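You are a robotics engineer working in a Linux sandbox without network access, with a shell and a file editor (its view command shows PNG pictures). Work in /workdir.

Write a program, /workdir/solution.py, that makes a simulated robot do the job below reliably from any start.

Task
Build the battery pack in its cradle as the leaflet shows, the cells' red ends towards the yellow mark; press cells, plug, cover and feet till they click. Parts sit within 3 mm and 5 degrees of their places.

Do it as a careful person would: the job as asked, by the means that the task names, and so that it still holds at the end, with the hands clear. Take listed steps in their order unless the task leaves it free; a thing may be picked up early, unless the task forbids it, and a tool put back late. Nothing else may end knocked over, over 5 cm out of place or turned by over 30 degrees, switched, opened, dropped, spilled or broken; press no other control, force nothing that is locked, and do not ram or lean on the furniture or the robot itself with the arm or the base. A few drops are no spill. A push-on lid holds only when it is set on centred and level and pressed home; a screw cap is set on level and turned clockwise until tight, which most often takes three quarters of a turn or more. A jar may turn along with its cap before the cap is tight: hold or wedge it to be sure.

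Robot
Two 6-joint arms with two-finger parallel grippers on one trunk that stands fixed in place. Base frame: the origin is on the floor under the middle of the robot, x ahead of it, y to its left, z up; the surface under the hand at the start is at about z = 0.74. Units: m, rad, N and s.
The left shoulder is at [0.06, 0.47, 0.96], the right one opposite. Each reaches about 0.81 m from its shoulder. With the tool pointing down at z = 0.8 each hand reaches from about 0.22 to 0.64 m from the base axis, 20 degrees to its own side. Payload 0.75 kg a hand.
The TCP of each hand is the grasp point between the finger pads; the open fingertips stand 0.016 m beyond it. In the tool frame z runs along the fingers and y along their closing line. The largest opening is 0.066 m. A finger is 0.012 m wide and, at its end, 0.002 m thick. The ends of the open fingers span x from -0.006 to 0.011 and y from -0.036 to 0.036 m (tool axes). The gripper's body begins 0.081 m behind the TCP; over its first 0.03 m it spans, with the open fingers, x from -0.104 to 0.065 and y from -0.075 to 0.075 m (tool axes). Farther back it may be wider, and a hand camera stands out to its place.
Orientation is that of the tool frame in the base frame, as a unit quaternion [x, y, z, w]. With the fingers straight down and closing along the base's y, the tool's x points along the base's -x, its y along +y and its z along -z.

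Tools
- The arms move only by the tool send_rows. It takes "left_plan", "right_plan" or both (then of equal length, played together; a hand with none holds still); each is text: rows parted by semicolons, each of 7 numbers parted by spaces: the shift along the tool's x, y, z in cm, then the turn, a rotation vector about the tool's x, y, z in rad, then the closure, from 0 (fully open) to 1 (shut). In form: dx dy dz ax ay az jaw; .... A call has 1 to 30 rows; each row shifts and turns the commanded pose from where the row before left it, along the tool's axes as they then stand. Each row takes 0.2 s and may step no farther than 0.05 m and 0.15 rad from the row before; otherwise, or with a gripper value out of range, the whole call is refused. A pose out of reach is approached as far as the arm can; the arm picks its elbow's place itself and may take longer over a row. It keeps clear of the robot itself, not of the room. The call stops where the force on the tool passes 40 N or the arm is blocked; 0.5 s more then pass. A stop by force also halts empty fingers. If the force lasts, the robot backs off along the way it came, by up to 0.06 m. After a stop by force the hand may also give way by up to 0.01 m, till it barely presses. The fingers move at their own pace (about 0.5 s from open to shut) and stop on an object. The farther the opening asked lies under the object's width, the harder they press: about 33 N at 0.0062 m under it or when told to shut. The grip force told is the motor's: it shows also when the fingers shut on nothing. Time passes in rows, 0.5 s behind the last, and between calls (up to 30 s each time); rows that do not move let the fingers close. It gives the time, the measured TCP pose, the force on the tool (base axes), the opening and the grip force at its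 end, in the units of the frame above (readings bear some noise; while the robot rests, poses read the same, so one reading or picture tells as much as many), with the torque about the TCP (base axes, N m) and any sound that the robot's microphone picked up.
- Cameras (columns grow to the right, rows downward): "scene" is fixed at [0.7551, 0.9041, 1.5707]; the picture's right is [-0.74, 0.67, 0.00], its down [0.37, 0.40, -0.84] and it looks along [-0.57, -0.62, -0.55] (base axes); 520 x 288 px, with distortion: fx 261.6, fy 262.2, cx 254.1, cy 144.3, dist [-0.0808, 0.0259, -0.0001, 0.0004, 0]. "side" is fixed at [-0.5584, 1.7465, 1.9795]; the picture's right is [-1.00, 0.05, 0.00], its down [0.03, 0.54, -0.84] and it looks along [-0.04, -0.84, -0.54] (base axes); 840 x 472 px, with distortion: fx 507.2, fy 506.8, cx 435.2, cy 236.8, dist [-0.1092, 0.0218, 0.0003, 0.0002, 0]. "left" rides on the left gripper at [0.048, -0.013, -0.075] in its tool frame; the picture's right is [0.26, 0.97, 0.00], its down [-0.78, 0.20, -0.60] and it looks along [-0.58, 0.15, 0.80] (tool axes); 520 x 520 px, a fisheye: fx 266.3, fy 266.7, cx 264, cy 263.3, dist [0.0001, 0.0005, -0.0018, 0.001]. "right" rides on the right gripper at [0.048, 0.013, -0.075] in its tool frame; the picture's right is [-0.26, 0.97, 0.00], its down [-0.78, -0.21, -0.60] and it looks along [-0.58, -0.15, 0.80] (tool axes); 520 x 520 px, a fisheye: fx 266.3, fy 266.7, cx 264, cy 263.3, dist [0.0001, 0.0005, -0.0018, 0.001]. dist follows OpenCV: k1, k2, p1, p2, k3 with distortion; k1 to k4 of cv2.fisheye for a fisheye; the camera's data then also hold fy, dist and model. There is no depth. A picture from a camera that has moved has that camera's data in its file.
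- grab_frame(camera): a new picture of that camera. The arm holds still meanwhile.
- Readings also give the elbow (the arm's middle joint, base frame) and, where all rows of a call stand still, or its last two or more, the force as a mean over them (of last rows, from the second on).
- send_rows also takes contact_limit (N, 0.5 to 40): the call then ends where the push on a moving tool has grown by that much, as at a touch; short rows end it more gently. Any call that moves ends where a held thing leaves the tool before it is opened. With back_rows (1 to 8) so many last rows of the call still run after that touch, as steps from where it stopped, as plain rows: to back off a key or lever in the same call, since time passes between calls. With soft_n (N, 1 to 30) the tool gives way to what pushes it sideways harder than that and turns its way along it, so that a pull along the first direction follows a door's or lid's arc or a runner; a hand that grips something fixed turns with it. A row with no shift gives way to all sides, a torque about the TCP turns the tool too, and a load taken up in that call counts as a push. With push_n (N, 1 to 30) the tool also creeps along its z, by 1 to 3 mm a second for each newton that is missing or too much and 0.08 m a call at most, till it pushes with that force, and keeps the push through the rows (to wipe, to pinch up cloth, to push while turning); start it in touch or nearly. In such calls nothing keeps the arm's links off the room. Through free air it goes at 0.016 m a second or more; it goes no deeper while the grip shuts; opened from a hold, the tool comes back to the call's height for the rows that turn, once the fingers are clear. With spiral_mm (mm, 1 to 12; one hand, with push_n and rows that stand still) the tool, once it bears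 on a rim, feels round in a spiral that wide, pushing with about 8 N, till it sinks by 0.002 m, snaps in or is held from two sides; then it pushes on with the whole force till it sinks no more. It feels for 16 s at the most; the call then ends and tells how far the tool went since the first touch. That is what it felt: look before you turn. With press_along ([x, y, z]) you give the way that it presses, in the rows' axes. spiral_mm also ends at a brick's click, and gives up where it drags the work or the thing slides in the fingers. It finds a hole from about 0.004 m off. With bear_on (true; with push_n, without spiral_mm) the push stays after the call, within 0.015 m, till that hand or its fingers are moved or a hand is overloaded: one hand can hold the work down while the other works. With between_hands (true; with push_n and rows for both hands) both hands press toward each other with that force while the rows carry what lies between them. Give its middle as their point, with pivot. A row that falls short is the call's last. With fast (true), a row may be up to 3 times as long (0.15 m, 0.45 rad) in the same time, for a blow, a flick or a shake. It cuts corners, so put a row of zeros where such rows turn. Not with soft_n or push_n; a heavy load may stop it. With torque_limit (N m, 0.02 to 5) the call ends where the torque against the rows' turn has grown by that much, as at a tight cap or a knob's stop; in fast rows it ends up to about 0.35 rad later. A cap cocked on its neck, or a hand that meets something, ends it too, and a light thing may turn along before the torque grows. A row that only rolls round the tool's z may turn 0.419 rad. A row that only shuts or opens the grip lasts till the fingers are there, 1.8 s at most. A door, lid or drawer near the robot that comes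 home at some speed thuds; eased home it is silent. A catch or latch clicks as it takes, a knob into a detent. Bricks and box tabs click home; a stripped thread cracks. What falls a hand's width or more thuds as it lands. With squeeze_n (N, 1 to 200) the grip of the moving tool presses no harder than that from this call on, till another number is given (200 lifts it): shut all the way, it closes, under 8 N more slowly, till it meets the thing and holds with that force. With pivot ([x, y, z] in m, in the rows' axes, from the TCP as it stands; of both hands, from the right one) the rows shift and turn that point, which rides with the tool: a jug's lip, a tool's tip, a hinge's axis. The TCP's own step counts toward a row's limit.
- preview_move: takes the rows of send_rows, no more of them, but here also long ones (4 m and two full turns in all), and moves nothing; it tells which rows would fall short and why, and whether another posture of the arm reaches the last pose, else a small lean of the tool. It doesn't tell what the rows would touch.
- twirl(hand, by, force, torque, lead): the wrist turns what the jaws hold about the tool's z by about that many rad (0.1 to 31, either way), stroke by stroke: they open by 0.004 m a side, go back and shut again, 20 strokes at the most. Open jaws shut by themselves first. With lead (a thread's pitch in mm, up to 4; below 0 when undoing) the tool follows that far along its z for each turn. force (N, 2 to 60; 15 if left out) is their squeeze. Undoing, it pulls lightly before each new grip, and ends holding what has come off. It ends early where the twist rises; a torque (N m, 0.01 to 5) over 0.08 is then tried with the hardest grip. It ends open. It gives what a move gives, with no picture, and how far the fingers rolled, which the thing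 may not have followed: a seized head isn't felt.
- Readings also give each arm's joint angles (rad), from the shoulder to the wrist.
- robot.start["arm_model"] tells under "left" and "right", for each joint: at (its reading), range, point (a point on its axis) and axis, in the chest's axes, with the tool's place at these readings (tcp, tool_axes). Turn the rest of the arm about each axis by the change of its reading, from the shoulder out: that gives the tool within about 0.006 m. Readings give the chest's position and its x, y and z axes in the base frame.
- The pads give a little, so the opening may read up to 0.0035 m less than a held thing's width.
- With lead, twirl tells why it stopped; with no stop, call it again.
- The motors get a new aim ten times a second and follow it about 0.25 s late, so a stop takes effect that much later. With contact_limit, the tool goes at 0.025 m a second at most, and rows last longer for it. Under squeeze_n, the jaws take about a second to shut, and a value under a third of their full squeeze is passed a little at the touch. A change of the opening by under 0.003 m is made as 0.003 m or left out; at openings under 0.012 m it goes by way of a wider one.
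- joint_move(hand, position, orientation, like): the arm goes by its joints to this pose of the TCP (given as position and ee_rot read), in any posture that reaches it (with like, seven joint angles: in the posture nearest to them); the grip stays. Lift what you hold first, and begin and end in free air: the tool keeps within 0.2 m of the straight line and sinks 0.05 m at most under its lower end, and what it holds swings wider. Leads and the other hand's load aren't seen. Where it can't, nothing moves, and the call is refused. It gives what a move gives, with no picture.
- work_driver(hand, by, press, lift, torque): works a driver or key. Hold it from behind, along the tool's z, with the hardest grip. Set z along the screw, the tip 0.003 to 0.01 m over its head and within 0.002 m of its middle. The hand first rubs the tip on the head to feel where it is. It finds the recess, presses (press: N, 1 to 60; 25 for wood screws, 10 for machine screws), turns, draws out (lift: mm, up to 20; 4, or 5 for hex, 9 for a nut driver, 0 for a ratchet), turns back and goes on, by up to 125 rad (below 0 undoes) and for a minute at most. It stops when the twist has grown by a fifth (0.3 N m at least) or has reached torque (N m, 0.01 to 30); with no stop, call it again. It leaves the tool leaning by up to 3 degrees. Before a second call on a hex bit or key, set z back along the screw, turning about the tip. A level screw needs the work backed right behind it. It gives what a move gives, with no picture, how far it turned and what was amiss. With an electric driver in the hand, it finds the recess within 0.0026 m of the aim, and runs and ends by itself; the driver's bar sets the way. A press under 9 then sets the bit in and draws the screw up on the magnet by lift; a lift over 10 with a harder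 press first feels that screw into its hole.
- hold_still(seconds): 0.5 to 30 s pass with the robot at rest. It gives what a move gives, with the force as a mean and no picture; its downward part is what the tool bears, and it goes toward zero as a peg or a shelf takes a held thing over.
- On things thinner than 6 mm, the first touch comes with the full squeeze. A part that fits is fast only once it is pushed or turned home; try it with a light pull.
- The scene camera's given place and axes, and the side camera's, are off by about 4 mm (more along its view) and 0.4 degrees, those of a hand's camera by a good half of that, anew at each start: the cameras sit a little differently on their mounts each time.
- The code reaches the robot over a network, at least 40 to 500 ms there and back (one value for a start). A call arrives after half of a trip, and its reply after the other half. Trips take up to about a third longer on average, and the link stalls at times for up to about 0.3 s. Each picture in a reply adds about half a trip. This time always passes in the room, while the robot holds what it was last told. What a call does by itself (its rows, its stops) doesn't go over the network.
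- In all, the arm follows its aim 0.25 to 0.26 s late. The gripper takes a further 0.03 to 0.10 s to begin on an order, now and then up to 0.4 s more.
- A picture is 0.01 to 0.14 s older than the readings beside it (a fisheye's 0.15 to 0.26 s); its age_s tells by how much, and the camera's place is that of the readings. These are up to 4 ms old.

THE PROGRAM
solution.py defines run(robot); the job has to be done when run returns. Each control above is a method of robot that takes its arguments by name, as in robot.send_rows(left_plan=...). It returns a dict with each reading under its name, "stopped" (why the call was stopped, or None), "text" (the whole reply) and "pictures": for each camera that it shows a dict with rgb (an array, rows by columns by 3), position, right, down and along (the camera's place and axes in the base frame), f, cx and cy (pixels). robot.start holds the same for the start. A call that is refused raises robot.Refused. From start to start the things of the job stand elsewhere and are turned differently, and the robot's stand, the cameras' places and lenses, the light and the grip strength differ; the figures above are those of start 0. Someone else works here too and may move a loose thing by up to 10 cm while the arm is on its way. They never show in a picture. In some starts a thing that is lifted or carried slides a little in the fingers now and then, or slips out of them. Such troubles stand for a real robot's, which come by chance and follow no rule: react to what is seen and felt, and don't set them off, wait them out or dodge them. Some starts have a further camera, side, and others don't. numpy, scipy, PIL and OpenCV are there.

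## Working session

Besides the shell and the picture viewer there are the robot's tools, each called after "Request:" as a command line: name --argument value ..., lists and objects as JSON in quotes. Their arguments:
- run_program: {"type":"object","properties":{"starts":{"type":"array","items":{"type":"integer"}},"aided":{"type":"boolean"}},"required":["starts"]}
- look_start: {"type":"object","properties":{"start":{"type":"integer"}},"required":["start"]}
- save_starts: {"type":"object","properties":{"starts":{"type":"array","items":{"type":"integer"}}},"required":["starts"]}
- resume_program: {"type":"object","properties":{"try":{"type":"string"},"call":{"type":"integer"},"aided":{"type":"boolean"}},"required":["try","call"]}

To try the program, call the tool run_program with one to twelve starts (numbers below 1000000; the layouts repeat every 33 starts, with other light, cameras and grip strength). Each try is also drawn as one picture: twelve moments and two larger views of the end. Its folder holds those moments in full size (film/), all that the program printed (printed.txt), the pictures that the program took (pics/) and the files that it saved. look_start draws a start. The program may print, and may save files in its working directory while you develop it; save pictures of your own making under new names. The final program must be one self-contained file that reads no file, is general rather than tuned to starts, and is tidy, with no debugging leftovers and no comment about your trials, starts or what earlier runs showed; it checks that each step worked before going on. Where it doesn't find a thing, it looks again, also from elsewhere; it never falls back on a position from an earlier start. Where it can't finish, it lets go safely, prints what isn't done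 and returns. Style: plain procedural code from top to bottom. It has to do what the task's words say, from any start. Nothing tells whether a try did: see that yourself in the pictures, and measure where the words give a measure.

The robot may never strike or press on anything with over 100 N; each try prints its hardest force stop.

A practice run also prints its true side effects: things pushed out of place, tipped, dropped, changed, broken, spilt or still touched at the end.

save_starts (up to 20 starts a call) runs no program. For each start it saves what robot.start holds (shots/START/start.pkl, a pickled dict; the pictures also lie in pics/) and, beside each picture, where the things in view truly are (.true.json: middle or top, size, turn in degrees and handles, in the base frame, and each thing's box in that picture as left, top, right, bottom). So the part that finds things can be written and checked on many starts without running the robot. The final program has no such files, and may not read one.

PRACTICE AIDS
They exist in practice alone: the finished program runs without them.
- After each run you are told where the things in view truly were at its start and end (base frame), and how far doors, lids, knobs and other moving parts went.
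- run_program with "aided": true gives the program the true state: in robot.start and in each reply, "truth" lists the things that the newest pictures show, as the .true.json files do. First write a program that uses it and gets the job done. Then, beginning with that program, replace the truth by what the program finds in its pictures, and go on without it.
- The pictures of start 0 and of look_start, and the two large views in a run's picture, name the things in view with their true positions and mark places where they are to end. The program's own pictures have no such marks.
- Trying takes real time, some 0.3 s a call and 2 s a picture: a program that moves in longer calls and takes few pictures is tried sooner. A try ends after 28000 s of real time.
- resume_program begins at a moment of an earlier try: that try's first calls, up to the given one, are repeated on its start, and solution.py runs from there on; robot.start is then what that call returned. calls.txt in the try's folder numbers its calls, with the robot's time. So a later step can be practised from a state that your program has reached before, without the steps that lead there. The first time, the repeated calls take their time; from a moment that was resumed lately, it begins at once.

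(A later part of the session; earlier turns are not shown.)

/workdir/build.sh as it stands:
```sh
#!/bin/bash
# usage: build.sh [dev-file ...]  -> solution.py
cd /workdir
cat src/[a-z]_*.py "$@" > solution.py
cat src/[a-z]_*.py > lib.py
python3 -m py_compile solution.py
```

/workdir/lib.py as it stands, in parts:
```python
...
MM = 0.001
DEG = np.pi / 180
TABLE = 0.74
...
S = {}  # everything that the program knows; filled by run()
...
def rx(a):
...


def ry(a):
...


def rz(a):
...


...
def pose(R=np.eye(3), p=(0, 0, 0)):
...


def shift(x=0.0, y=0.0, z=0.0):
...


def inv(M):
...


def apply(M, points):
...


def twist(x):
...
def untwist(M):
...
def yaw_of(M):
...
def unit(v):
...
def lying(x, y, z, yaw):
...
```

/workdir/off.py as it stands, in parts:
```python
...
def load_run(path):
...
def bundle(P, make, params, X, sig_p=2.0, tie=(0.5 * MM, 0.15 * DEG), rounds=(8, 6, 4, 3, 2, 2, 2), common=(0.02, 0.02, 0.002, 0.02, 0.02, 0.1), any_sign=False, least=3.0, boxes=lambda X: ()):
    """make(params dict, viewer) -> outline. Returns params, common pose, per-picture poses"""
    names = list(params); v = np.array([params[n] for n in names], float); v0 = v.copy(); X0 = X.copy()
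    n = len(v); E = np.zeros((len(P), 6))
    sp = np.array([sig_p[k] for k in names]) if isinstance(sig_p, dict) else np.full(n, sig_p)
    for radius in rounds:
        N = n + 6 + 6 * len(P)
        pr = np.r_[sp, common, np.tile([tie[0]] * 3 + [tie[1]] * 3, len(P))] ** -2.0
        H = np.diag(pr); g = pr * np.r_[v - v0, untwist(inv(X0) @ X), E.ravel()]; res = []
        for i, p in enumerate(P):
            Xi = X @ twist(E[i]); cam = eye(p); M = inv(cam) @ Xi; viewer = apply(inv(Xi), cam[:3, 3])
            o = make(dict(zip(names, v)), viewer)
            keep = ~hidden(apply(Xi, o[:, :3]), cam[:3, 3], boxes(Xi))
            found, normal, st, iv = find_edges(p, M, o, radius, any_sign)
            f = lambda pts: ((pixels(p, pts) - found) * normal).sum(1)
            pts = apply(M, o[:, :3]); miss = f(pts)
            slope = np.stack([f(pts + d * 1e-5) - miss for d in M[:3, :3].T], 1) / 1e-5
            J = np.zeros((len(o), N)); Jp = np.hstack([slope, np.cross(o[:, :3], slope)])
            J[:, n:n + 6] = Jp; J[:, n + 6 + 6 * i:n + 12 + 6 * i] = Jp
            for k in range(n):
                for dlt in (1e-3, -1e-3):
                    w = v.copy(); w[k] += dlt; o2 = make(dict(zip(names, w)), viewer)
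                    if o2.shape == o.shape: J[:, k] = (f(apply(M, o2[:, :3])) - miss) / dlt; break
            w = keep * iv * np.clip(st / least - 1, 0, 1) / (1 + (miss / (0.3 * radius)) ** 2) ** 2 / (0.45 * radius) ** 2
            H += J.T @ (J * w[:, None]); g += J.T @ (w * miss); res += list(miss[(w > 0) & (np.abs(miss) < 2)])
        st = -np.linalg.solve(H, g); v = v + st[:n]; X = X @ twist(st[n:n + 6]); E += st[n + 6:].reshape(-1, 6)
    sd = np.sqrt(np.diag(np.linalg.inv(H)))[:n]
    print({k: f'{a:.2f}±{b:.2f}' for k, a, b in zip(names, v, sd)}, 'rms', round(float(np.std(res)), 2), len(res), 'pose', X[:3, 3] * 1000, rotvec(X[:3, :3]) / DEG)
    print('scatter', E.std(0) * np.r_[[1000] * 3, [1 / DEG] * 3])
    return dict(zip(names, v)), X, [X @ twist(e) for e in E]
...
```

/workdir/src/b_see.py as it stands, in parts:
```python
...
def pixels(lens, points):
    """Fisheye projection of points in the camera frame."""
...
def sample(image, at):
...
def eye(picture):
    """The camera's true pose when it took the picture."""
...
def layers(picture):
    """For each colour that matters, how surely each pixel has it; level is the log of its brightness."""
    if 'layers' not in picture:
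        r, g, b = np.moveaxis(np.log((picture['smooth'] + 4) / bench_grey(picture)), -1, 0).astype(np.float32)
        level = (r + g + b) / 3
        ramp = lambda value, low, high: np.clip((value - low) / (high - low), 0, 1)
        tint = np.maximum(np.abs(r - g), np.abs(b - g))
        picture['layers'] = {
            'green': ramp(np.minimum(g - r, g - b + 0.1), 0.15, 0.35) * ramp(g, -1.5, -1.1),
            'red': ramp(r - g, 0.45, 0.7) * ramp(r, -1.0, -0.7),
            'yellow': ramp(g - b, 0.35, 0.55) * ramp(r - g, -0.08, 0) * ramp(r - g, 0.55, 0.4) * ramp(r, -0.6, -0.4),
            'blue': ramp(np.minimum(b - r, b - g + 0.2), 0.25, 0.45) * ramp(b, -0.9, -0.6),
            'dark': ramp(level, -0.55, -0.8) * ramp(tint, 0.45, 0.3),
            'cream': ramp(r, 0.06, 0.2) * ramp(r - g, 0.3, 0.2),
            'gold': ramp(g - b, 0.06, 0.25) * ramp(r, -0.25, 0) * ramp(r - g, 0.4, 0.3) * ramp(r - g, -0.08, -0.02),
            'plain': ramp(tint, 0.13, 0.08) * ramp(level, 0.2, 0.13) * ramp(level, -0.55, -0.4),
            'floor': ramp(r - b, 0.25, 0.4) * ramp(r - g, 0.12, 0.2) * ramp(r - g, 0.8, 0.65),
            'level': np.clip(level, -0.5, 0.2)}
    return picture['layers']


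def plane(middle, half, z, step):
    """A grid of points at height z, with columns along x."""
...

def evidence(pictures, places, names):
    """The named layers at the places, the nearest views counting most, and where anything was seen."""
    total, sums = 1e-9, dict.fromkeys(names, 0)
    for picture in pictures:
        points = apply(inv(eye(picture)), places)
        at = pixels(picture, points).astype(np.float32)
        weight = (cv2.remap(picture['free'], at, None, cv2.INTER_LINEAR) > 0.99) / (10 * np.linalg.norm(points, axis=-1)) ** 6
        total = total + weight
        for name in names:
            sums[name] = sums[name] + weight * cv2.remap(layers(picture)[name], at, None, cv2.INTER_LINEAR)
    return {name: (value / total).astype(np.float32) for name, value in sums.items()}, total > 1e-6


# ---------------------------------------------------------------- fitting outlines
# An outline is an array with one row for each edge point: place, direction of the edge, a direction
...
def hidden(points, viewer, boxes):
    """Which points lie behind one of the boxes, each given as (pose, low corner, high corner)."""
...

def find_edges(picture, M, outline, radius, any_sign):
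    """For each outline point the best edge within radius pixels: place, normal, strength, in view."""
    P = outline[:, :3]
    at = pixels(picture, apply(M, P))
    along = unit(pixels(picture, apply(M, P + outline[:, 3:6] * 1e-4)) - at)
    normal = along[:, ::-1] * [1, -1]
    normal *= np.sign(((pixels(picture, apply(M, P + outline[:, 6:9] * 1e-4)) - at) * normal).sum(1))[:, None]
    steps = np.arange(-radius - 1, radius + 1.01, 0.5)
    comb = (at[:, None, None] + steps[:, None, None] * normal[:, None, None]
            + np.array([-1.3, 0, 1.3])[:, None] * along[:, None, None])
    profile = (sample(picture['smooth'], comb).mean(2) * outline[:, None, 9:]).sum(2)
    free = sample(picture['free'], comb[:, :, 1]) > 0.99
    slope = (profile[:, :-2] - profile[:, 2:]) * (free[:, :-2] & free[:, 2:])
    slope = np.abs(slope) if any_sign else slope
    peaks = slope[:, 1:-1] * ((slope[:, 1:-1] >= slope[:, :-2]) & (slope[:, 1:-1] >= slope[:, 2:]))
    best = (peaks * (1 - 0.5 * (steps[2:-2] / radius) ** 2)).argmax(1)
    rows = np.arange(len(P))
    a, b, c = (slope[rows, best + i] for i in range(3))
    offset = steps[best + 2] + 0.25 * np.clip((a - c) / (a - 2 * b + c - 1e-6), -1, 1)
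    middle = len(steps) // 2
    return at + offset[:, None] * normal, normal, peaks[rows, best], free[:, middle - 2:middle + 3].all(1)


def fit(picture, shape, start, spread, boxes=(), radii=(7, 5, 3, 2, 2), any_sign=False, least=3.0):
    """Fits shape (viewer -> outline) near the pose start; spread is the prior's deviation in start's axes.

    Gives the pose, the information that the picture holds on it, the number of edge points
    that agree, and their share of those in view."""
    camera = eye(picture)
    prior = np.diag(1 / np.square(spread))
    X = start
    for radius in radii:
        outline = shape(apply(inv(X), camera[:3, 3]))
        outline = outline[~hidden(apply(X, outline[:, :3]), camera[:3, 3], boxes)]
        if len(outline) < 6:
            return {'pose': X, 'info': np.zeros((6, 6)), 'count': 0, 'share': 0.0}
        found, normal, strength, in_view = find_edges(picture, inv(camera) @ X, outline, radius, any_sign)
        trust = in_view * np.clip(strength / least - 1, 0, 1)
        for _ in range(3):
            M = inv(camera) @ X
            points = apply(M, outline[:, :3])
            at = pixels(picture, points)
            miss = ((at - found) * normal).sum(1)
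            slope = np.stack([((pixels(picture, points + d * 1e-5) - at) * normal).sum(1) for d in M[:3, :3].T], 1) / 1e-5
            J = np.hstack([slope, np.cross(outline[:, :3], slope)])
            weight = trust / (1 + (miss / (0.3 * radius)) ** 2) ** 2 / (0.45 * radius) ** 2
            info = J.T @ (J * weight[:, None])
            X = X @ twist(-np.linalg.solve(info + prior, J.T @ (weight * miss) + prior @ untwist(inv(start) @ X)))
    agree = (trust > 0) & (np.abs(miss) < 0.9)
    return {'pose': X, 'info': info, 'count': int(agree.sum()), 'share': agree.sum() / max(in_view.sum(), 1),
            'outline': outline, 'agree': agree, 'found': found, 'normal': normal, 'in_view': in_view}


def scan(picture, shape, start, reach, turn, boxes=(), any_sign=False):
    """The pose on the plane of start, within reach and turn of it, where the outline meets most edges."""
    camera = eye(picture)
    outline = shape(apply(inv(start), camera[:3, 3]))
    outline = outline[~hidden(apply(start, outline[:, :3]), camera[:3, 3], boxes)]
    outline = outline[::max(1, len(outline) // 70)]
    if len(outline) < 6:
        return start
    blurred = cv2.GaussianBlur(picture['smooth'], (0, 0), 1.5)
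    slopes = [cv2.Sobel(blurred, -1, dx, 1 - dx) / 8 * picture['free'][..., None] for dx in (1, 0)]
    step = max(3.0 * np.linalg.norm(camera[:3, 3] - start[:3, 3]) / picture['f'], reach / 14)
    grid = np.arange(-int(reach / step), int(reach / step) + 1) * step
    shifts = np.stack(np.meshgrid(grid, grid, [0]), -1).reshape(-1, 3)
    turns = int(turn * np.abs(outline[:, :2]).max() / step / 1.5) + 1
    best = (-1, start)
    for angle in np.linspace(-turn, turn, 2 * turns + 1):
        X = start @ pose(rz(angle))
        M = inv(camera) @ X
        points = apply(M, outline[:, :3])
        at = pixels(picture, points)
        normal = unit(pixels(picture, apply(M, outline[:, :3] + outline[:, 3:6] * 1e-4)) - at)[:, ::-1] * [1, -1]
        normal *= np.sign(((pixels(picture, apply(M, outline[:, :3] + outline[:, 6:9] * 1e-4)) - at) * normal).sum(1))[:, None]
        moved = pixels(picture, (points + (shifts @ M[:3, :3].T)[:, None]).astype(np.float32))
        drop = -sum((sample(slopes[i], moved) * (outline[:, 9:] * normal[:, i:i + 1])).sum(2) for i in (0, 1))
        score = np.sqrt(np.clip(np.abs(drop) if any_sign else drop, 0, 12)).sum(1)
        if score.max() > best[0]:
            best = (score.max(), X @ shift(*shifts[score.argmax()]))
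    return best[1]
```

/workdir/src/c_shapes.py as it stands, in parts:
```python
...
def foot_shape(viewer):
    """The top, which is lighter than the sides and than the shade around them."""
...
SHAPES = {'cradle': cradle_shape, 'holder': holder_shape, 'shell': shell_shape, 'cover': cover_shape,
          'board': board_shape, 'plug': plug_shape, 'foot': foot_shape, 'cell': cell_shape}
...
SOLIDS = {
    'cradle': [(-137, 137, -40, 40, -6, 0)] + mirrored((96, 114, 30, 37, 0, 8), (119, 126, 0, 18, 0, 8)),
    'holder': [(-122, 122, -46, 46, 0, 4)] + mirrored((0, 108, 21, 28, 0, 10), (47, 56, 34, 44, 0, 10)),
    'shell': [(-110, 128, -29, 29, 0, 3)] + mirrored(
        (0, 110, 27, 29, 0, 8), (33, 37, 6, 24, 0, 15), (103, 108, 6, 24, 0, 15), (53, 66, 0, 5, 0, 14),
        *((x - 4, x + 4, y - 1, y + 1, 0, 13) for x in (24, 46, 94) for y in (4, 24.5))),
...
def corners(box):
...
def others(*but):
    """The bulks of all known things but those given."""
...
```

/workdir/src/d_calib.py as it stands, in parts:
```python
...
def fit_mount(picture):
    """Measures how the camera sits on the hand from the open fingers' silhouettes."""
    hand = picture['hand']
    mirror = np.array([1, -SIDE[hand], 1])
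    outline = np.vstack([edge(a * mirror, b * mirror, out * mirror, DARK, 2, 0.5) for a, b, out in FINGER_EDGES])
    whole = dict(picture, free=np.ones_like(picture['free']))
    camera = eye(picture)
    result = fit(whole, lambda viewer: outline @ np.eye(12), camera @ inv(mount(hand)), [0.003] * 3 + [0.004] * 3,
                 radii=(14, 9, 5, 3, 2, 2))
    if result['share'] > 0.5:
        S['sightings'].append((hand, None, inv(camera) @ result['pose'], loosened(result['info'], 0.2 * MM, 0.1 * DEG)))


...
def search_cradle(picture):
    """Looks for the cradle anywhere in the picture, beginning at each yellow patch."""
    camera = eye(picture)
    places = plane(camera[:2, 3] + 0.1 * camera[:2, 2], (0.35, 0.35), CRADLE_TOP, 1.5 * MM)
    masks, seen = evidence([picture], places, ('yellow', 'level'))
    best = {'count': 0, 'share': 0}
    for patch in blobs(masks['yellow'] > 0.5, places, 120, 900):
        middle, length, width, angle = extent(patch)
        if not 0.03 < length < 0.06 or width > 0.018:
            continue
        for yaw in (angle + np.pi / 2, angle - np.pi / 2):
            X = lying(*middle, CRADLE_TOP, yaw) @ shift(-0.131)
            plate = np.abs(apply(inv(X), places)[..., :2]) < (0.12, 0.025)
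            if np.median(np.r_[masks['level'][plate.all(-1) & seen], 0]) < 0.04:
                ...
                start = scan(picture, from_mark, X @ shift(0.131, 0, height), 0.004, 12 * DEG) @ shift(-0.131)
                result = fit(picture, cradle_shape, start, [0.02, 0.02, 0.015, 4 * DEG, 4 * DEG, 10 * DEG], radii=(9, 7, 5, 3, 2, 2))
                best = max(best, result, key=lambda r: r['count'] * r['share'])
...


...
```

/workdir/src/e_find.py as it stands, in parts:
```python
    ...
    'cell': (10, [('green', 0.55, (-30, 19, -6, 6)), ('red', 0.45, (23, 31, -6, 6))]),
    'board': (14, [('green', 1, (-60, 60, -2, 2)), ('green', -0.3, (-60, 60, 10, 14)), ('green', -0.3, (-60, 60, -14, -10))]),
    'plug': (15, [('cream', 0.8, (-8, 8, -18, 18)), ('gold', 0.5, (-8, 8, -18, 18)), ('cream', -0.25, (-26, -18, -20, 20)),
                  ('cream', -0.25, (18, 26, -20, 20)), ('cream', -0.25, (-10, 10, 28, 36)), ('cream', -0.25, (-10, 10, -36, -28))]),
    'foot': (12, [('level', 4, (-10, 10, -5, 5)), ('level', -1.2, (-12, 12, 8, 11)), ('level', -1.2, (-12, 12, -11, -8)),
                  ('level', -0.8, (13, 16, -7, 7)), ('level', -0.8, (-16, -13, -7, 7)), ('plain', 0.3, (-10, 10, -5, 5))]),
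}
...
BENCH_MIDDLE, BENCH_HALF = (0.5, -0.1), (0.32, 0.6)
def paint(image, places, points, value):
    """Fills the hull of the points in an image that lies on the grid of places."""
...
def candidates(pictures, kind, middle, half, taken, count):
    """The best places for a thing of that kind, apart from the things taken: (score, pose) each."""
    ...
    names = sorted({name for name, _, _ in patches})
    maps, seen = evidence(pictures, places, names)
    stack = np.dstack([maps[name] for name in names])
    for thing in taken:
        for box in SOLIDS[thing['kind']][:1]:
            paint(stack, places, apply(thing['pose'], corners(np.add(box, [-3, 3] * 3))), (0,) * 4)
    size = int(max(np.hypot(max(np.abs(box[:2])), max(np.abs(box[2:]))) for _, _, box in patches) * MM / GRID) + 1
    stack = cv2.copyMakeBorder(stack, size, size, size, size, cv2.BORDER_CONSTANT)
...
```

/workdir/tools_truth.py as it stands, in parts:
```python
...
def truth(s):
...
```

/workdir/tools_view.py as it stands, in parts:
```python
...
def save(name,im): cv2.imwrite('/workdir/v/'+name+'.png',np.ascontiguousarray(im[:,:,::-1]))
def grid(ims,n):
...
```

View /workdir/v/a.png

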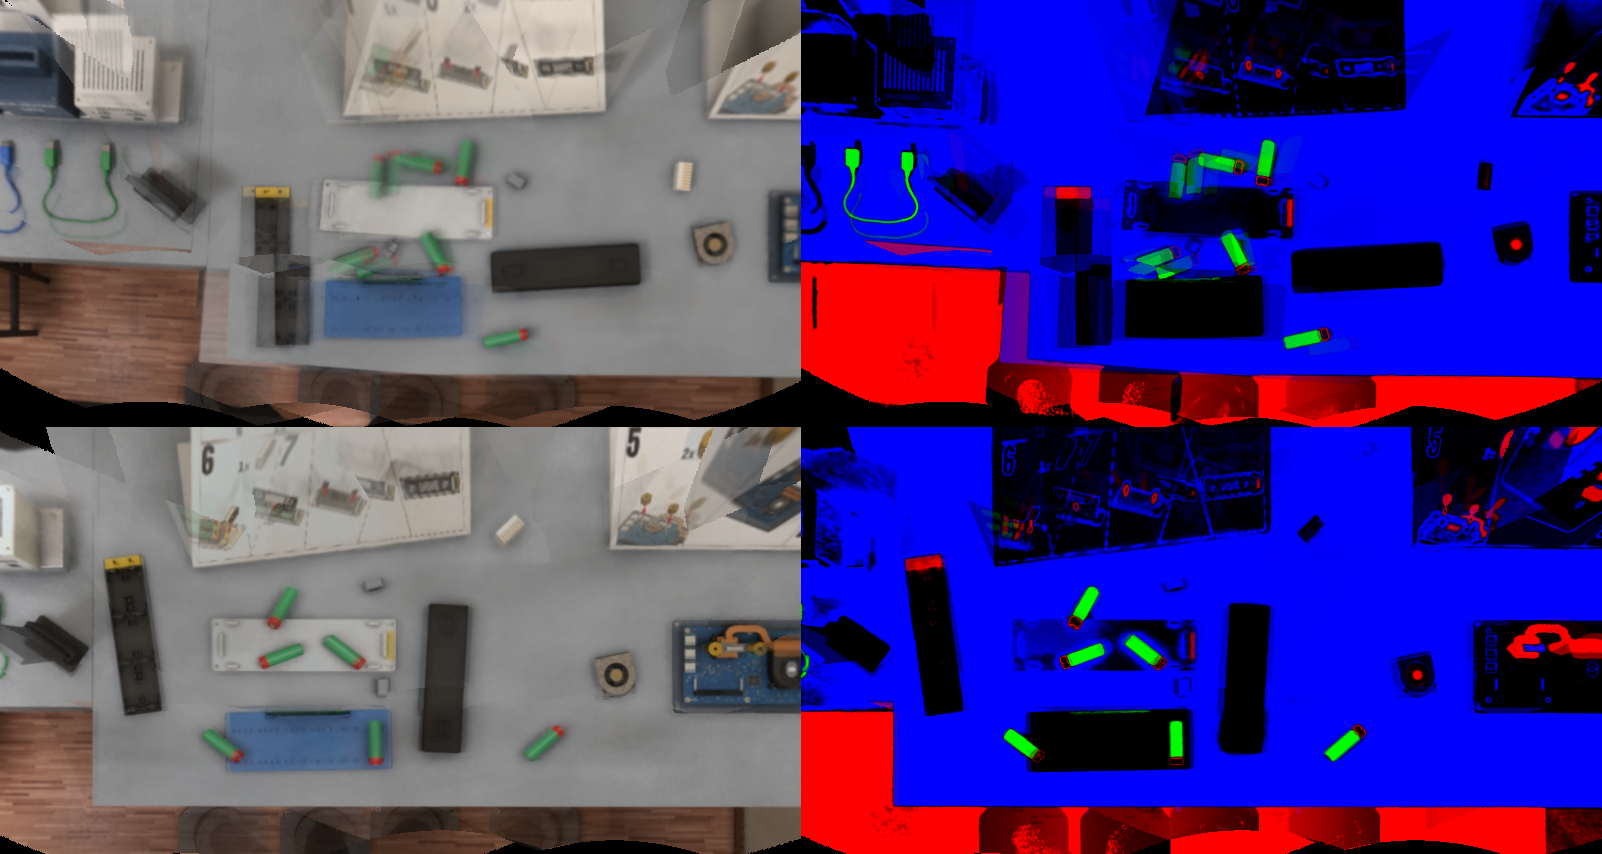

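```bash
cd /workdir && python3 - <<'E'
s=open('src/b_see.py').read()
a=s.index('def evidence'); b=s.index('# ---------------------------------------------------------------- fitting')
s=s[:a]+'''def evidence(pictures, places, names, taken=()):
    """The named layers at the places, the nearest views counting most, and where anything was seen.

    What the things taken cover in a picture is left out."""
    total, sums = 1e-9, dict.fromkeys(names, 0)
    for picture in pictures:
        points = apply(inv(eye(picture)), places)
        at = pixels(picture, points).astype(np.float32)
        free = cv2.remap(picture['free'] * ~covered(picture, taken), at, None, cv2.INTER_LINEAR) > 0.99
        weight = free / (10 * np.linalg.norm(points, axis=-1)) ** 6
        total = total + weight
        for name in names:
            sums[name] = sums[name] + weight * cv2.remap(layers(picture)[name], at, None, cv2.INTER_LINEAR)
    return {name: (value / total).astype(np.float32) for name, value in sums.items()}, total > 1e-6


'''+s[b:]
a=s.index('def fit(picture'); b=s.index('def scan')
s=s[:a]+'''def fit(pictures, shape, start, spread, boxes=(), radii=(7, 5, 3, 2, 2), least=3.0):
    """Fits shape (viewer -> outline) near the pose start; spread is the prior's deviation in start's axes.

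    Gives the pose, the information that the pictures hold on it, the number of edge points
    that agree, and their share of those in view."""
    prior = np.diag(1 / np.square(spread))
    X, info, count, in_view = start, np.zeros((6, 6)), 0, 0
    for radius in radii:
        views = []
        for picture in pictures:
            camera = eye(picture)
            outline = shape(apply(inv(X), camera[:3, 3]))
            outline = outline[~hidden(apply(X, outline[:, :3]), camera[:3, 3], boxes)]
            if len(outline) > 5:
                views.append((picture, inv(camera), outline[:, :3], *find_edges(picture, inv(camera) @ X, outline, radius)))
        for _ in range(3):
            info, pull, count, in_view = np.zeros((6, 6)), np.zeros(6), 0, 0
            for picture, to_camera, P, found, normal, strength, free in views:
                M = to_camera @ X
                points = apply(M, P)
                at = pixels(picture, points)
                miss = ((at - found) * normal).sum(1)
                slope = np.stack([((pixels(picture, points + d * 1e-5) - at) * normal).sum(1) for d in M[:3, :3].T], 1) / 1e-5
                J = np.hstack([slope, np.cross(P, slope)])
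                trust = free * np.clip(strength / least - 1, 0, 1)
                weight = trust / (1 + (miss / (0.3 * radius)) ** 2) ** 2 / (0.45 * radius) ** 2
                info, pull = info + J.T @ (J * weight[:, None]), pull + J.T @ (weight * miss)
                count, in_view = count + int(((trust > 0) & (np.abs(miss) < 1)).sum()), in_view + free.sum()
            X = X @ twist(-np.linalg.solve(info + prior, pull + prior @ untwist(inv(start) @ X)))
    return {'pose': X, 'info': info, 'count': count, 'share': count / max(in_view, 1)}


'''+s[b:]
s=s.replace("def find_edges(picture, M, outline, radius, any_sign):","def find_edges(picture, M, outline, radius):").replace("    slope = np.abs(slope) if any_sign else slope\n","")
s=s.replace("def scan(picture, shape, start, reach, turn, boxes=(), any_sign=False):","def scan(picture, shape, start, reach, turn, boxes=()):").replace("np.abs(drop) if any_sign else drop","drop")
open('src/b_see.py','w').write(s)
s=open('src/d_calib.py').read()
s=s.replace("fit(whole, lambda viewer: outline @ np.eye(12),","fit([whole], lambda viewer: outline,").replace("fit(picture, cradle_shape","fit([picture], cradle_shape")
open('src/d_calib.py','w').write(s)
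s=open('off.py').read()
s=s.replace("find_edges(p, M, o, radius, any_sign)","find_edges(p, M, o, radius)")
open('off.py','w').write(s)
s=open('src/c_shapes.py').read()
s+='''

def covered(picture, things, grow=2.5):
    """Mask of the pixels that the things, grown by some mm, take up."""
    mask = np.zeros(picture['rgb'].shape[:2], np.uint8)
    to_camera = inv(eye(picture))
    for thing in things:
        box = np.add(SOLIDS[thing['kind']][0], [-grow, grow] * 3)
        box[5] += 5 * (thing['kind'] == 'shell')
        cuts = np.linspace(box[0], box[1], int((box[1] - box[0]) / 40) + 2)
        for piece in zip(cuts, cuts[1:]):
            at = pixels(picture, apply(to_camera @ thing['pose'], corners([*piece, *box[2:]])))
            cv2.fillConvexPoly(mask, cv2.convexHull(np.int32(np.round(at))), 1)
    return mask > 0
'''
open('src/c_shapes.py','w').write(s)
s=open('src/e_find.py').read()
s=s.replace("""    maps, seen = evidence(pictures, places, names)
    stack = np.dstack([maps[name] for name in names])
    for thing in taken:
        for box in SOLIDS[thing['kind']][:1]:
            paint(stack, places, apply(thing['pose'], corners(np.add(box, [-3, 3] * 3))), (0,) * 4)
""","""    maps, seen = evidence(pictures, places, names, taken)
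    stack = np.dstack([maps[name] for name in names])
""")
s=s.replace("""('plain', 0.3, (-10, 10, -5, 5))]),""","""('plain', 1, (-10, 10, -5, 5)),
                  ('strange', -4, (-35, 35, -30, 30))]),""")
s=s.replace("""    'board': (14, [('green', 1, (-60, 60, -2, 2)), ('green', -0.3, (-60, 60, 10, 14)), ('green', -0.3, (-60, 60, -14, -10))]),
""","")
s+='''

def best_views(pictures, point, count):
    """The pictures that show the point from nearest."""
    views = [picture for picture in pictures
             if sample(picture['free'], pixels(picture, apply(inv(eye(picture)), point[None])))[0] > 0.99]
    return sorted(views, key=lambda picture: np.linalg.norm(eye(picture)[:3, 3] - point))[:count]


def upright(X):
    """A cell's pose, rolled so that its y is level."""
    y = unit(np.cross([0, 0, 1], X[:3, 0]))
    return pose(np.stack([X[:3, 0], y, np.cross(X[:3, 0], y)], 1), X[:3, 3])


def refit(pictures, kind, start, across, height, lean, boxes, radii=(7, 5, 3, 2, 2)):
    """Fits a thing that rests near start; the numbers are how far off that may be."""
    up = np.abs(start[2, :3]) > 0.7
    spread = np.r_[np.where(up, height, across), np.where(up, 12 * across, lean)]
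    if kind == 'cell':
        spread[3] = 1e-5
    result = fit(pictures, SHAPES[kind], start, spread, boxes, radii, 1.2 if kind == 'foot' else 3.0)
    if kind == 'cell':
        result['pose'] = upright(result['pose'])
    return result


def comb_score(pictures, X):
    """How well the stripes that the pictures show lie where a plug at X has its comb."""
    score = 0.0
    y = np.linspace(-18.8, 18.8, 48, endpoint=False)
    lines = [(8 * s, z, s, 0) for s in (1, -1) for z in (-7, -5, 0, 3, 6)] + [(x, 10 * s, 0, s) for s in (1, -1) for x in (-6, -3, 4, 6)]
    for picture in pictures:
        viewer = apply(inv(X), eye(picture)[:3, 3])
        for x, z, *normal in lines:
            at = pixels(picture, apply(inv(eye(picture)) @ X, np.c_[0 * y + x, y, 0 * y + z] * MM))
            if unit(viewer - [x * MM, 0, z * MM])[::2] @ normal > 0.3 and sample(picture['free'], at).min() > 0.99:
                blue = sample(picture['smooth'], at)[:, 2]
                stripes = abs(np.mean((blue - blue.mean()) * np.exp(2j * np.pi * y / 4.7))) / (blue.mean() + 10)
                score += (stripes - 0.008) * (1 if x > 3 and z > -2 else -1)
    return score


def plug_pose(pictures, X, boxes):
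    """Fits the plug, whose length lies along X's y, and tells from its comb which side is up."""
    options = []
    for turn, height in ((0, 10), (-90, 8)):
        start = lying(*X[:2, 3], X[2, 3] + height * MM, yaw_of(X)) @ pose(ry(turn * DEG))
        result = refit(pictures, 'plug', start, 0.004, 0.0012, 0.03, boxes)
        for flip in (np.eye(3), rx(np.pi), ry(np.pi), rz(np.pi)):
            turned = result['pose'] @ pose(flip)
            options.append(dict(result, pose=turned, score=comb_score(pictures, turned) + 0.5 * result['share']))
    return max(options, key=lambda option: option['score'])


def board_pose(pictures, holder):
    """Fits the board in the clips along either edge of the holder."""
    results = []
    for side in (1, -1):
        start = holder['pose'] @ shift(0, 0.039 * side, 0.004)
        results.append(refit(best_views(pictures, start[:3, 3], 3), 'board', start, 0.003, 0.001, 0.02, others()))
    return max(results, key=lambda result: result['share'])


LEAST_SCORE = {'holder': 0.6, 'shell': 0.75, 'cover': 0.7, 'cell': 0.62, 'plug': 0.6, 'foot': 1.0}
COUNT = {'holder': 1, 'shell': 1, 'cover': 1, 'cell': 6, 'board': 1, 'plug': 1, 'foot': 2}


def known(kind, placed=None):
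    return [thing for thing in S['things'] if thing['kind'] == kind and placed in (None, thing['placed'])]


def find(pictures, kind, middle, half):
    """Adds to the known things those of that kind that are missing and show in this part of the bench."""
    missing = COUNT[kind] - len(known(kind))
    if kind == 'board':
        results = [board_pose(pictures, holder) for holder in known('holder')][:missing]
        S['things'] += [{'kind': kind, 'pose': r['pose'], 'placed': False} for r in results if r['share'] > 0.4]
        return
    flat = ('cradle', 'holder', 'shell', 'cover')
    taken = [thing for thing in S['things'] if thing['kind'] not in flat or kind in ('plug', 'foot') or
             kind != 'cell' and thing['kind'] in flat[2:]]
    for score, X in candidates(pictures, kind, middle, half, taken, missing + 2) if missing else ():
        views = best_views(pictures, X[:3, 3], 3)
        if score < LEAST_SCORE[kind] or not views or len(known(kind)) == COUNT[kind]:
            continue
        if kind == 'plug':
            result = plug_pose(views, X, others())
        elif kind == 'cell':
            result = refit(views, kind, X @ shift(z=0.011), 0.004, 0.004, 0.12, others())
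        else:
            result = refit(views, kind, X, 0.005, 0.0012, 0.01, others(), (9, 7, 5, 3, 2, 2))
        S['trace'].append((kind, score, result))
        if result['share'] > 0.4:
            S['things'].append({'kind': kind, 'pose': result['pose'], 'placed': False})


# ---------------------------------------------------------------- the room on the bench

MAP = plane((0.55, -0.05), (0.4, 0.7), TABLE, MM)
COARSE = MAP[::10, ::10]


def map_strangers(pictures):
    """How high things that are not part of the job may stand, and where the bench is bare."""
    levels = np.arange(0, 0.27, 0.015)
    points = COARSE[None] + (levels[:, None] * [0, 0, 1])[:, None, None]
    clear, seen = np.zeros(points.shape[:3], bool), np.zeros(COARSE.shape[:2], bool)
    for picture in pictures:
        open_view = (layers(picture)['plain'] > 0.5) | (layers(picture)['floor'] > 0.3) | covered(picture, S['things'], 8)
        open_view = cv2.morphologyEx((open_view * picture['free']).astype(np.uint8), cv2.MORPH_OPEN, np.ones((7, 7), np.uint8))
        count, labels, stats, _ = cv2.connectedComponentsWithStats(open_view)
        open_view = (open_view * (stats[:, 4] > 1500)[labels]).astype(np.float32)
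        at = pixels(picture, apply(inv(eye(picture)), points))
        clear |= sample(open_view, at) > 0.5
        seen |= sample(picture['free'], at[0]) > 0.99
    heights = (np.cumprod(~clear, 0).sum(0) * 0.015 * seen * (COARSE[..., 0] > 0.27)).astype(np.float32)
    count, labels, stats, _ = cv2.connectedComponentsWithStats((heights > 0).astype(np.uint8))
    depth = cv2.distanceTransform(np.uint8((heights > 0) | ~seen), cv2.DIST_L2, 3) * 0.01
    heights = np.where(stats[labels, 4] > 250, np.minimum(heights, 0.015 + 1.8 * depth), heights)  # leaflets lean back
    heights = cv2.dilate(heights, np.ones((3, 3), np.uint8))
    maps, shown = evidence(pictures, COARSE, ['plain'], S['things'])
    bare = seen & (heights == 0) & ((maps['plain'] > 0.5) | ~shown | clear[0] & (COARSE[..., 0] > 0.42))
    full = lambda image: np.repeat(np.repeat(np.pad(image, 1, 'edge'), 10, 0), 10, 1)[15:, 15:][:MAP.shape[0], :MAP.shape[1]]
    S['strangers'], S['bare'] = full(heights), full(bare)


def survey(pictures):
    """Finds all loose things anew."""
    S['things'] = [thing for thing in S['things'] if thing['placed']]
    for kind in COUNT:
        find(pictures, kind, BENCH_MIDDLE, BENCH_HALF)
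    map_strangers(pictures)


def height_map(*but):
    """How high everything stands over the bench, but for the things given."""
    heights = S['strangers'].copy()
    boxes = [apply(thing['pose'], corners(box)) for thing in S['things'] if not any(thing is one for one in but)
             for box in SOLIDS[thing['kind']]]
    own = np.zeros_like(heights)
    for points in sorted(boxes, key=lambda points: points[:, 2].max()):
        paint(own, MAP, points, points[:, 2].max() - TABLE)
    return np.maximum(heights, own)
'''
s=s.replace("""    'plug': (15, [('cream', 0.8, (-8, 8, -18, 18))""","""    'plug': (15, [('cream', 0.8, (-8, 8, -18, 18))""")
open('src/e_find.py','w').write(s)
s=open('src/b_see.py').read()
s=s.replace("""            'level': np.clip(level, -0.5, 0.2)}
""","""            'strange': np.maximum.reduce([ramp(tint, 0.12, 0.2), ramp(level, 0.18, 0.25), ramp(level, -0.9, -1.2)]),
            'level': np.clip(level, -0.5, 0.2)}
""")
open('src/b_see.py','w').write(s)
E
./build.sh; cp runs/011_start0/log.pkl data/0/log.pkl; cat > tsurvey.py <<'E'
from off import *
from tools_truth import truth
import time,sys
names={'holder':'cell holder','shell':'battery shell','cover':'battery cover','cell':'battery cell','board':'protection board','plug':'plug block','foot':'rubber foot'}
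ims=[]
for a in sys.argv[1:]:
    s=int(a.split('start')[-1].split('/')[-1])%33
    d=load_run(a); P=d['pics'][:8]; T=truth(s); S['things']=[dict(kind='cradle',pose=S['cradle'],placed=True)]; S['trace']=[]; t0=time.time()
    survey(P); line=f'{s}: '; last=''
    for kind,sc,r in S['trace']:
        tt=[t for t in T if t['name']==names[kind]]
        e=min([np.linalg.norm(r['pose'][:2,3]-t['centre'][:2]) for t in tt]+[9])
        line+=(kind+' ' if kind!=last else '')+f"{sc:.2f}/{r['share']:.2f}{'' if e<0.025 else 'x'} "; last=kind
        if kind=='plug': line+=f"[{r['score']:.2f} x={r['pose'][2,0]:.0f}] "
    print(line,'board',len(known('board')),'n',len(S['things']),round(time.time()-t0,1))
    H=height_map(); im=cv2.applyColorMap(np.uint8(np.sqrt(H/0.27).clip(0,1)*255),cv2.COLORMAP_JET)[...,::-1].copy(); im[~S['bare']&(H==0)]=90
    ims.append(cv2.resize(np.ascontiguousarray(im.transpose(1,0,2)[::-1,::-1]),None,fx=.37,fy=.37,interpolation=cv2.INTER_AREA))
save('a',grid(ims,3))
E
./py tsurvey.py data/{0,1,2,5,10,19,22,27}
```

```text
0: holder 0.97/0.89 shell 0.99/1.00 cover 1.00/0.98 cell 0.97/0.95 0.93/0.90 0.91/0.91 0.91/0.92 0.91/0.88 0.87/0.89 plug 1.03/0.81 [0.53 x=1] foot 1.91/0.50x 1.90/0.94  board 1 n 14 9.8
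1: holder 0.86/0.74 shell 0.98/1.00 cover 0.99/1.00 cell 0.98/1.00 0.95/0.99 0.93/0.95 0.92/0.92 0.85/0.85 0.82/0.94 plug 0.89/0.68 [0.39 x=0] foot 1.86/0.91 1.78/0.48x  board 1 n 14 12.1
2: holder 0.90/0.83 shell 0.99/0.97 cover 0.99/1.00 cell 0.95/0.98 0.95/0.94 0.95/0.98 0.91/0.90 0.90/0.90 0.88/0.83 plug 1.08/0.78 [0.57 x=1] foot 1.97/0.78x 1.88/0.76  board 1 n 14 12.1
5: holder 0.86/0.44 shell 0.94/0.92 cover 1.00/1.00 cell 0.95/0.97 0.89/0.58 0.85/0.91 0.85/0.48 0.84/0.71 0.83/0.82 plug 1.01/0.81 [0.61 x=1] foot 1.90/0.44x 1.68/0.51  board 1 n 14 12.2
10: holder 0.87/0.83 shell 0.99/1.00 cover 0.99/0.69 cell 0.97/0.82 0.94/0.95 0.93/0.91 0.93/0.95 0.88/0.89 0.86/0.87 plug 1.13/0.74 [0.53 x=1] foot 1.84/0.67x 1.71/0.72  board 1 n 14 12.1
19: holder 0.96/0.54 shell 0.84/0.72 cover 1.00/0.89 cell 0.93/0.75 0.91/0.67 0.89/0.63 0.87/0.94 0.83/0.58 0.76/0.22 plug 1.03/0.70 [0.48 x=1] foot 1.92/0.87 1.84/0.74  board 1 n 13 12.1
22: holder 0.86/0.81 shell 0.98/0.92 cover 0.99/0.97 cell 0.95/0.88 0.94/0.96 0.93/0.96 0.90/0.87 0.86/0.91 0.83/0.90 plug 0.95/0.94 [0.82 x=1] foot 1.97/0.42x 1.73/0.57x  board 1 n 14 12.4
27: holder 0.96/0.91 shell 0.99/0.97 cover 1.00/0.98 cell 0.93/0.92 0.93/0.91 0.92/0.87 0.92/0.90 0.91/0.89 0.83/0.91 plug 1.08/0.70 [0.43 x=1] foot 1.77/0.65x 1.70/0.71  board 1 n 14 12.1
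```

View /workdir/v/a.png

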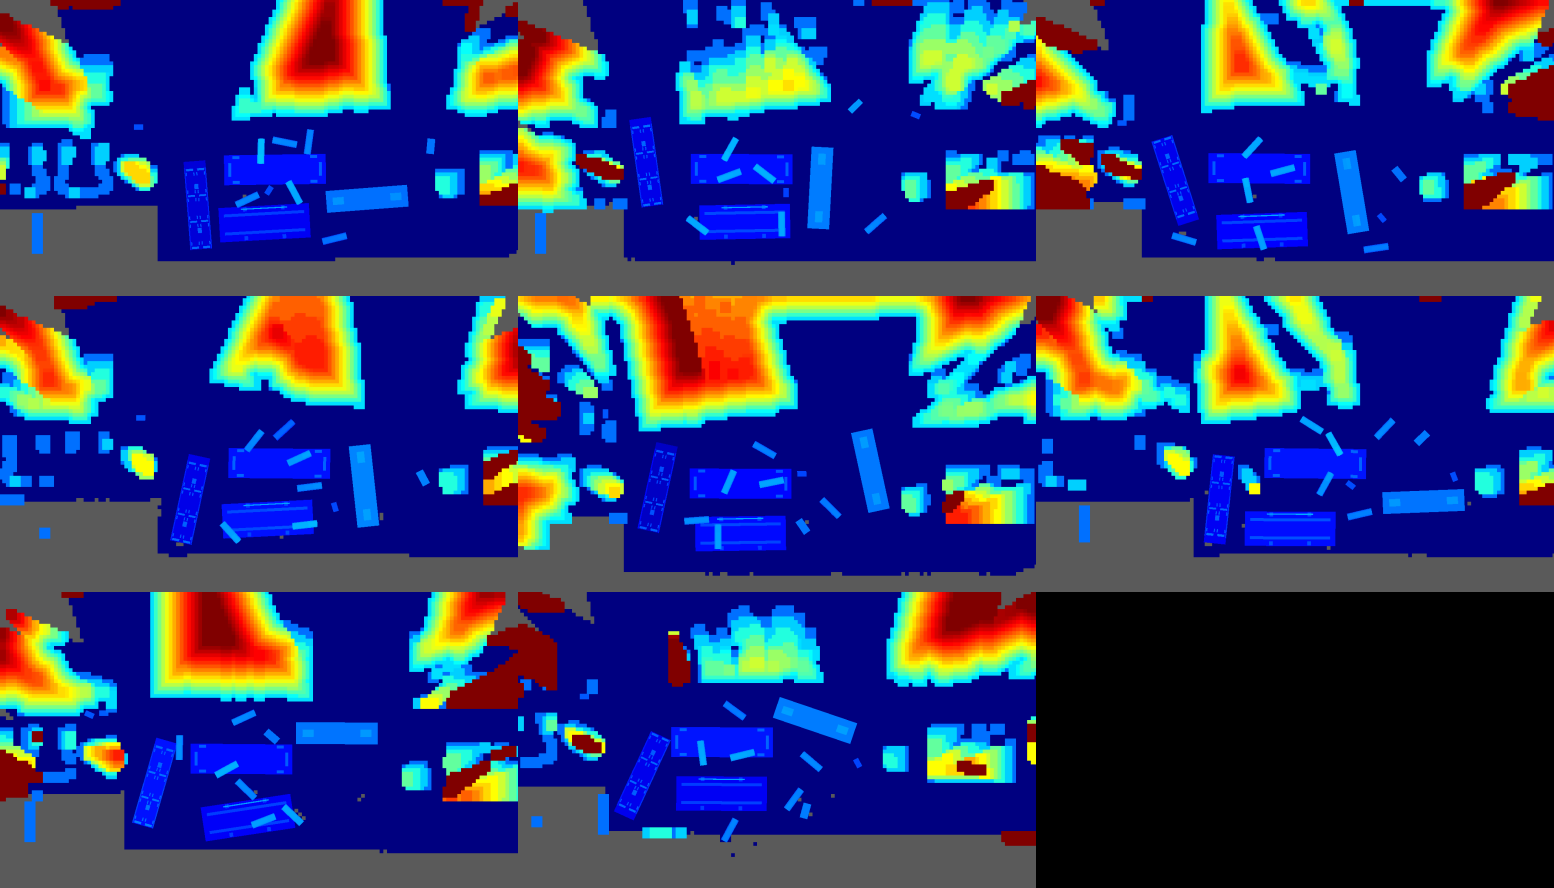

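```bash
cd /workdir && python3 - <<'E'
s=open('src/e_find.py').read()
a=s.index("    for score, X in candidates(pictures, kind, middle"); b=s.index("# ---------------------------------------------------------------- the room")
s=s[:a]+'''    results = []
    for score, X in candidates(pictures, kind, middle, half, taken, missing + 2 + 3 * (kind == 'foot')) if missing else ():
        views = best_views(pictures, X[:3, 3], 3)
        if score < LEAST_SCORE[kind] or not views:
            continue
        if kind == 'plug':
            result = plug_pose(views, X, others())
        elif kind == 'cell':
            result = refit(views, kind, X @ shift(z=0.011), 0.004, 0.004, 0.12, others())
        else:
            result = refit(views, kind, X, 0.005, 0.0012, 0.01, others(), (9, 7, 5, 3, 2, 2) if kind in flat else (4, 3, 2, 2))
        if kind == 'foot':
            score = np.median([foot_score(view, result['pose']) for view in best_views(pictures, X[:3, 3], 5)])
        S['trace'].append((kind, score, result))
        if result['share'] > 0.4 and (kind != 'foot' or score > 0.1):
            results.append((score + 0.2 * result['share'], result['pose']))
    results.sort(key=lambda result: -result[0])
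    S['things'] += [{'kind': kind, 'pose': X, 'placed': False} for _, X in results[:missing]]


'''+s[b:]
s=s.replace('''LEAST_SCORE =''','''def foot_score(picture, X):
    """How much lighter than its rim the even, grey top of a foot at X is."""
    at = lambda points: pixels(picture, apply(inv(eye(picture)) @ X, points))
    rim = foot_shape(None)
    top = at(plane((0, 0), (0.009, 0.0045), 0.012, 1.5 * MM))
    level = sample(layers(picture)['level'], top)
    around = at(plane((0, 0), (0.03, 0.03), 0.012, 4 * MM))
    strange = sample(layers(picture)['strange'] * picture['free'] * ~covered(picture, S['things'], 4), around).mean()
    return (level.mean() - sample(layers(picture)['level'], at(rim[:, :3] + rim[:, 6:9] * 2 * MM)).mean()
            - 2 * level.std() - 0.5 * strange - 0.3 * (1 - sample(layers(picture)['plain'], top).mean()))


LEAST_SCORE =''')
a=s.index("        open_view = (layers(picture)['plain'] > 0.5)"); b=s.index("        at = pixels(picture, apply(inv(eye(picture)), points))")
s=s[:a]+s[b:]
s=s.replace("clear |= sample(open_view, at) > 0.5","clear |= sample(open_view(picture), at) > 0.5")
s=s.replace('''def map_strangers''','''def open_view(picture):
    """Mask of the pixels that show bench, floor or a known thing."""
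    level = cv2.GaussianBlur(np.log(picture['smooth'].mean(2) + 4), (0, 0), 1.0)
    even = np.hypot(cv2.Sobel(level, -1, 1, 0), cv2.Sobel(level, -1, 0, 1)) < 0.11
    plain = np.uint8((layers(picture)['plain'] > 0.5) & even & (picture['free'] > 0))
    labels = cv2.connectedComponents(cv2.erode(plain, np.ones((3, 3), np.uint8)), connectivity=4)[1].astype(np.float32)
    near = np.round(pixels(picture, apply(inv(eye(picture)), plane((0.42, -0.08), (0.14, 0.45), TABLE, 0.01)))).astype(int)
    near = labels[near[..., 1].clip(0, len(labels) - 1), near[..., 0].clip(0, labels.shape[1] - 1)]
    names, counts = np.unique(near[near > 0], return_counts=True)
    bench = cv2.dilate(np.uint8(np.isin(labels, names[counts > 8])), np.ones((7, 7), np.uint8))
    floor = cv2.morphologyEx(np.uint8(layers(picture)['floor'] > 0.3), cv2.MORPH_OPEN, np.ones((13, 13), np.uint8))
    return cv2.morphologyEx(bench | floor | covered(picture, S['things'], 12), cv2.MORPH_CLOSE, np.ones((5, 5), np.uint8)) * picture['free']


def map_strangers''')
s=s.replace("np.minimum(heights, 0.015 + 1.8 * depth), heights)","np.minimum(heights, 0.015 + 1.8 * depth), np.minimum(heights, 0.12))")
open('src/e_find.py','w').write(s)
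E
./build.sh; ./py tsurvey.py data/{0,1,2,5,10,19,22,27} | sed 's/holder.*plug/plug/'
```

```text
0: plug 1.03/0.81 [0.53 x=1] 0.63/0.34x [0.20 x=-0] foot -0.13/0.50x 0.18/0.94 0.12/0.73 -0.05/0.51x -0.04/0.48x -0.01/0.48x -0.02/0.42x  board 1 n 14 13.0
1: plug 0.89/0.68 [0.39 x=0] foot 0.18/0.91 -0.08/0.49x 0.09/0.70x -0.20/0.35x -0.17/0.38x 0.13/0.49 0.03/0.56x  board 1 n 14 12.8
2: plug 1.08/0.78 [0.57 x=1] 0.64/0.34x [0.23 x=0] 0.62/0.20x [0.14 x=-1] foot 0.07/0.77x 0.21/0.76 0.02/0.51x -0.10/0.48x -0.02/0.38x 0.05/0.56 -0.22/0.28x  board 1 n 13 9.3
5: plug 1.01/0.81 [0.61 x=1] 0.70/0.25x [0.14 x=0] 0.62/0.16x [0.12 x=0] foot -0.03/0.44x 0.18/0.51 0.01/0.59x -0.21/0.42x -0.07/0.36x -0.07/0.38x -0.25/0.31x  board 1 n 13 8.7
10: plug 1.13/0.74 [0.53 x=1] foot 0.02/0.67x 0.11/0.72 0.18/0.87 -0.05/0.75x 0.02/0.60x -0.36/0.43x -0.32/0.33x  board 1 n 14 8.0
19: plug 1.03/0.70 [0.48 x=1] 0.64/0.17x [0.12 x=0] 0.62/0.31x [0.16 x=-1] foot 0.20/0.87 0.21/0.75 -0.06/0.51x -0.06/0.30x -0.03/0.16x -0.03/0.47x -0.16/0.44x  board 1 n 13 8.5
22: plug 0.95/0.94 [0.82 x=1] 0.68/0.08x [0.08 x=1] 0.62/0.19x [0.16 x=1] foot -0.24/0.48x -0.06/0.45x 0.13/0.47 0.08/0.53x 0.13/0.72 -0.03/0.45x -0.01/0.27x  board 1 n 14 8.0
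27: plug 1.08/0.70 [0.43 x=1] 0.62/0.26x [0.18 x=-0] foot 0.07/0.63x 0.17/0.72 0.06/0.71 0.01/0.38x 0.01/0.61x 0.05/0.48x -0.05/0.43x  board 1 n 13 8.7
```

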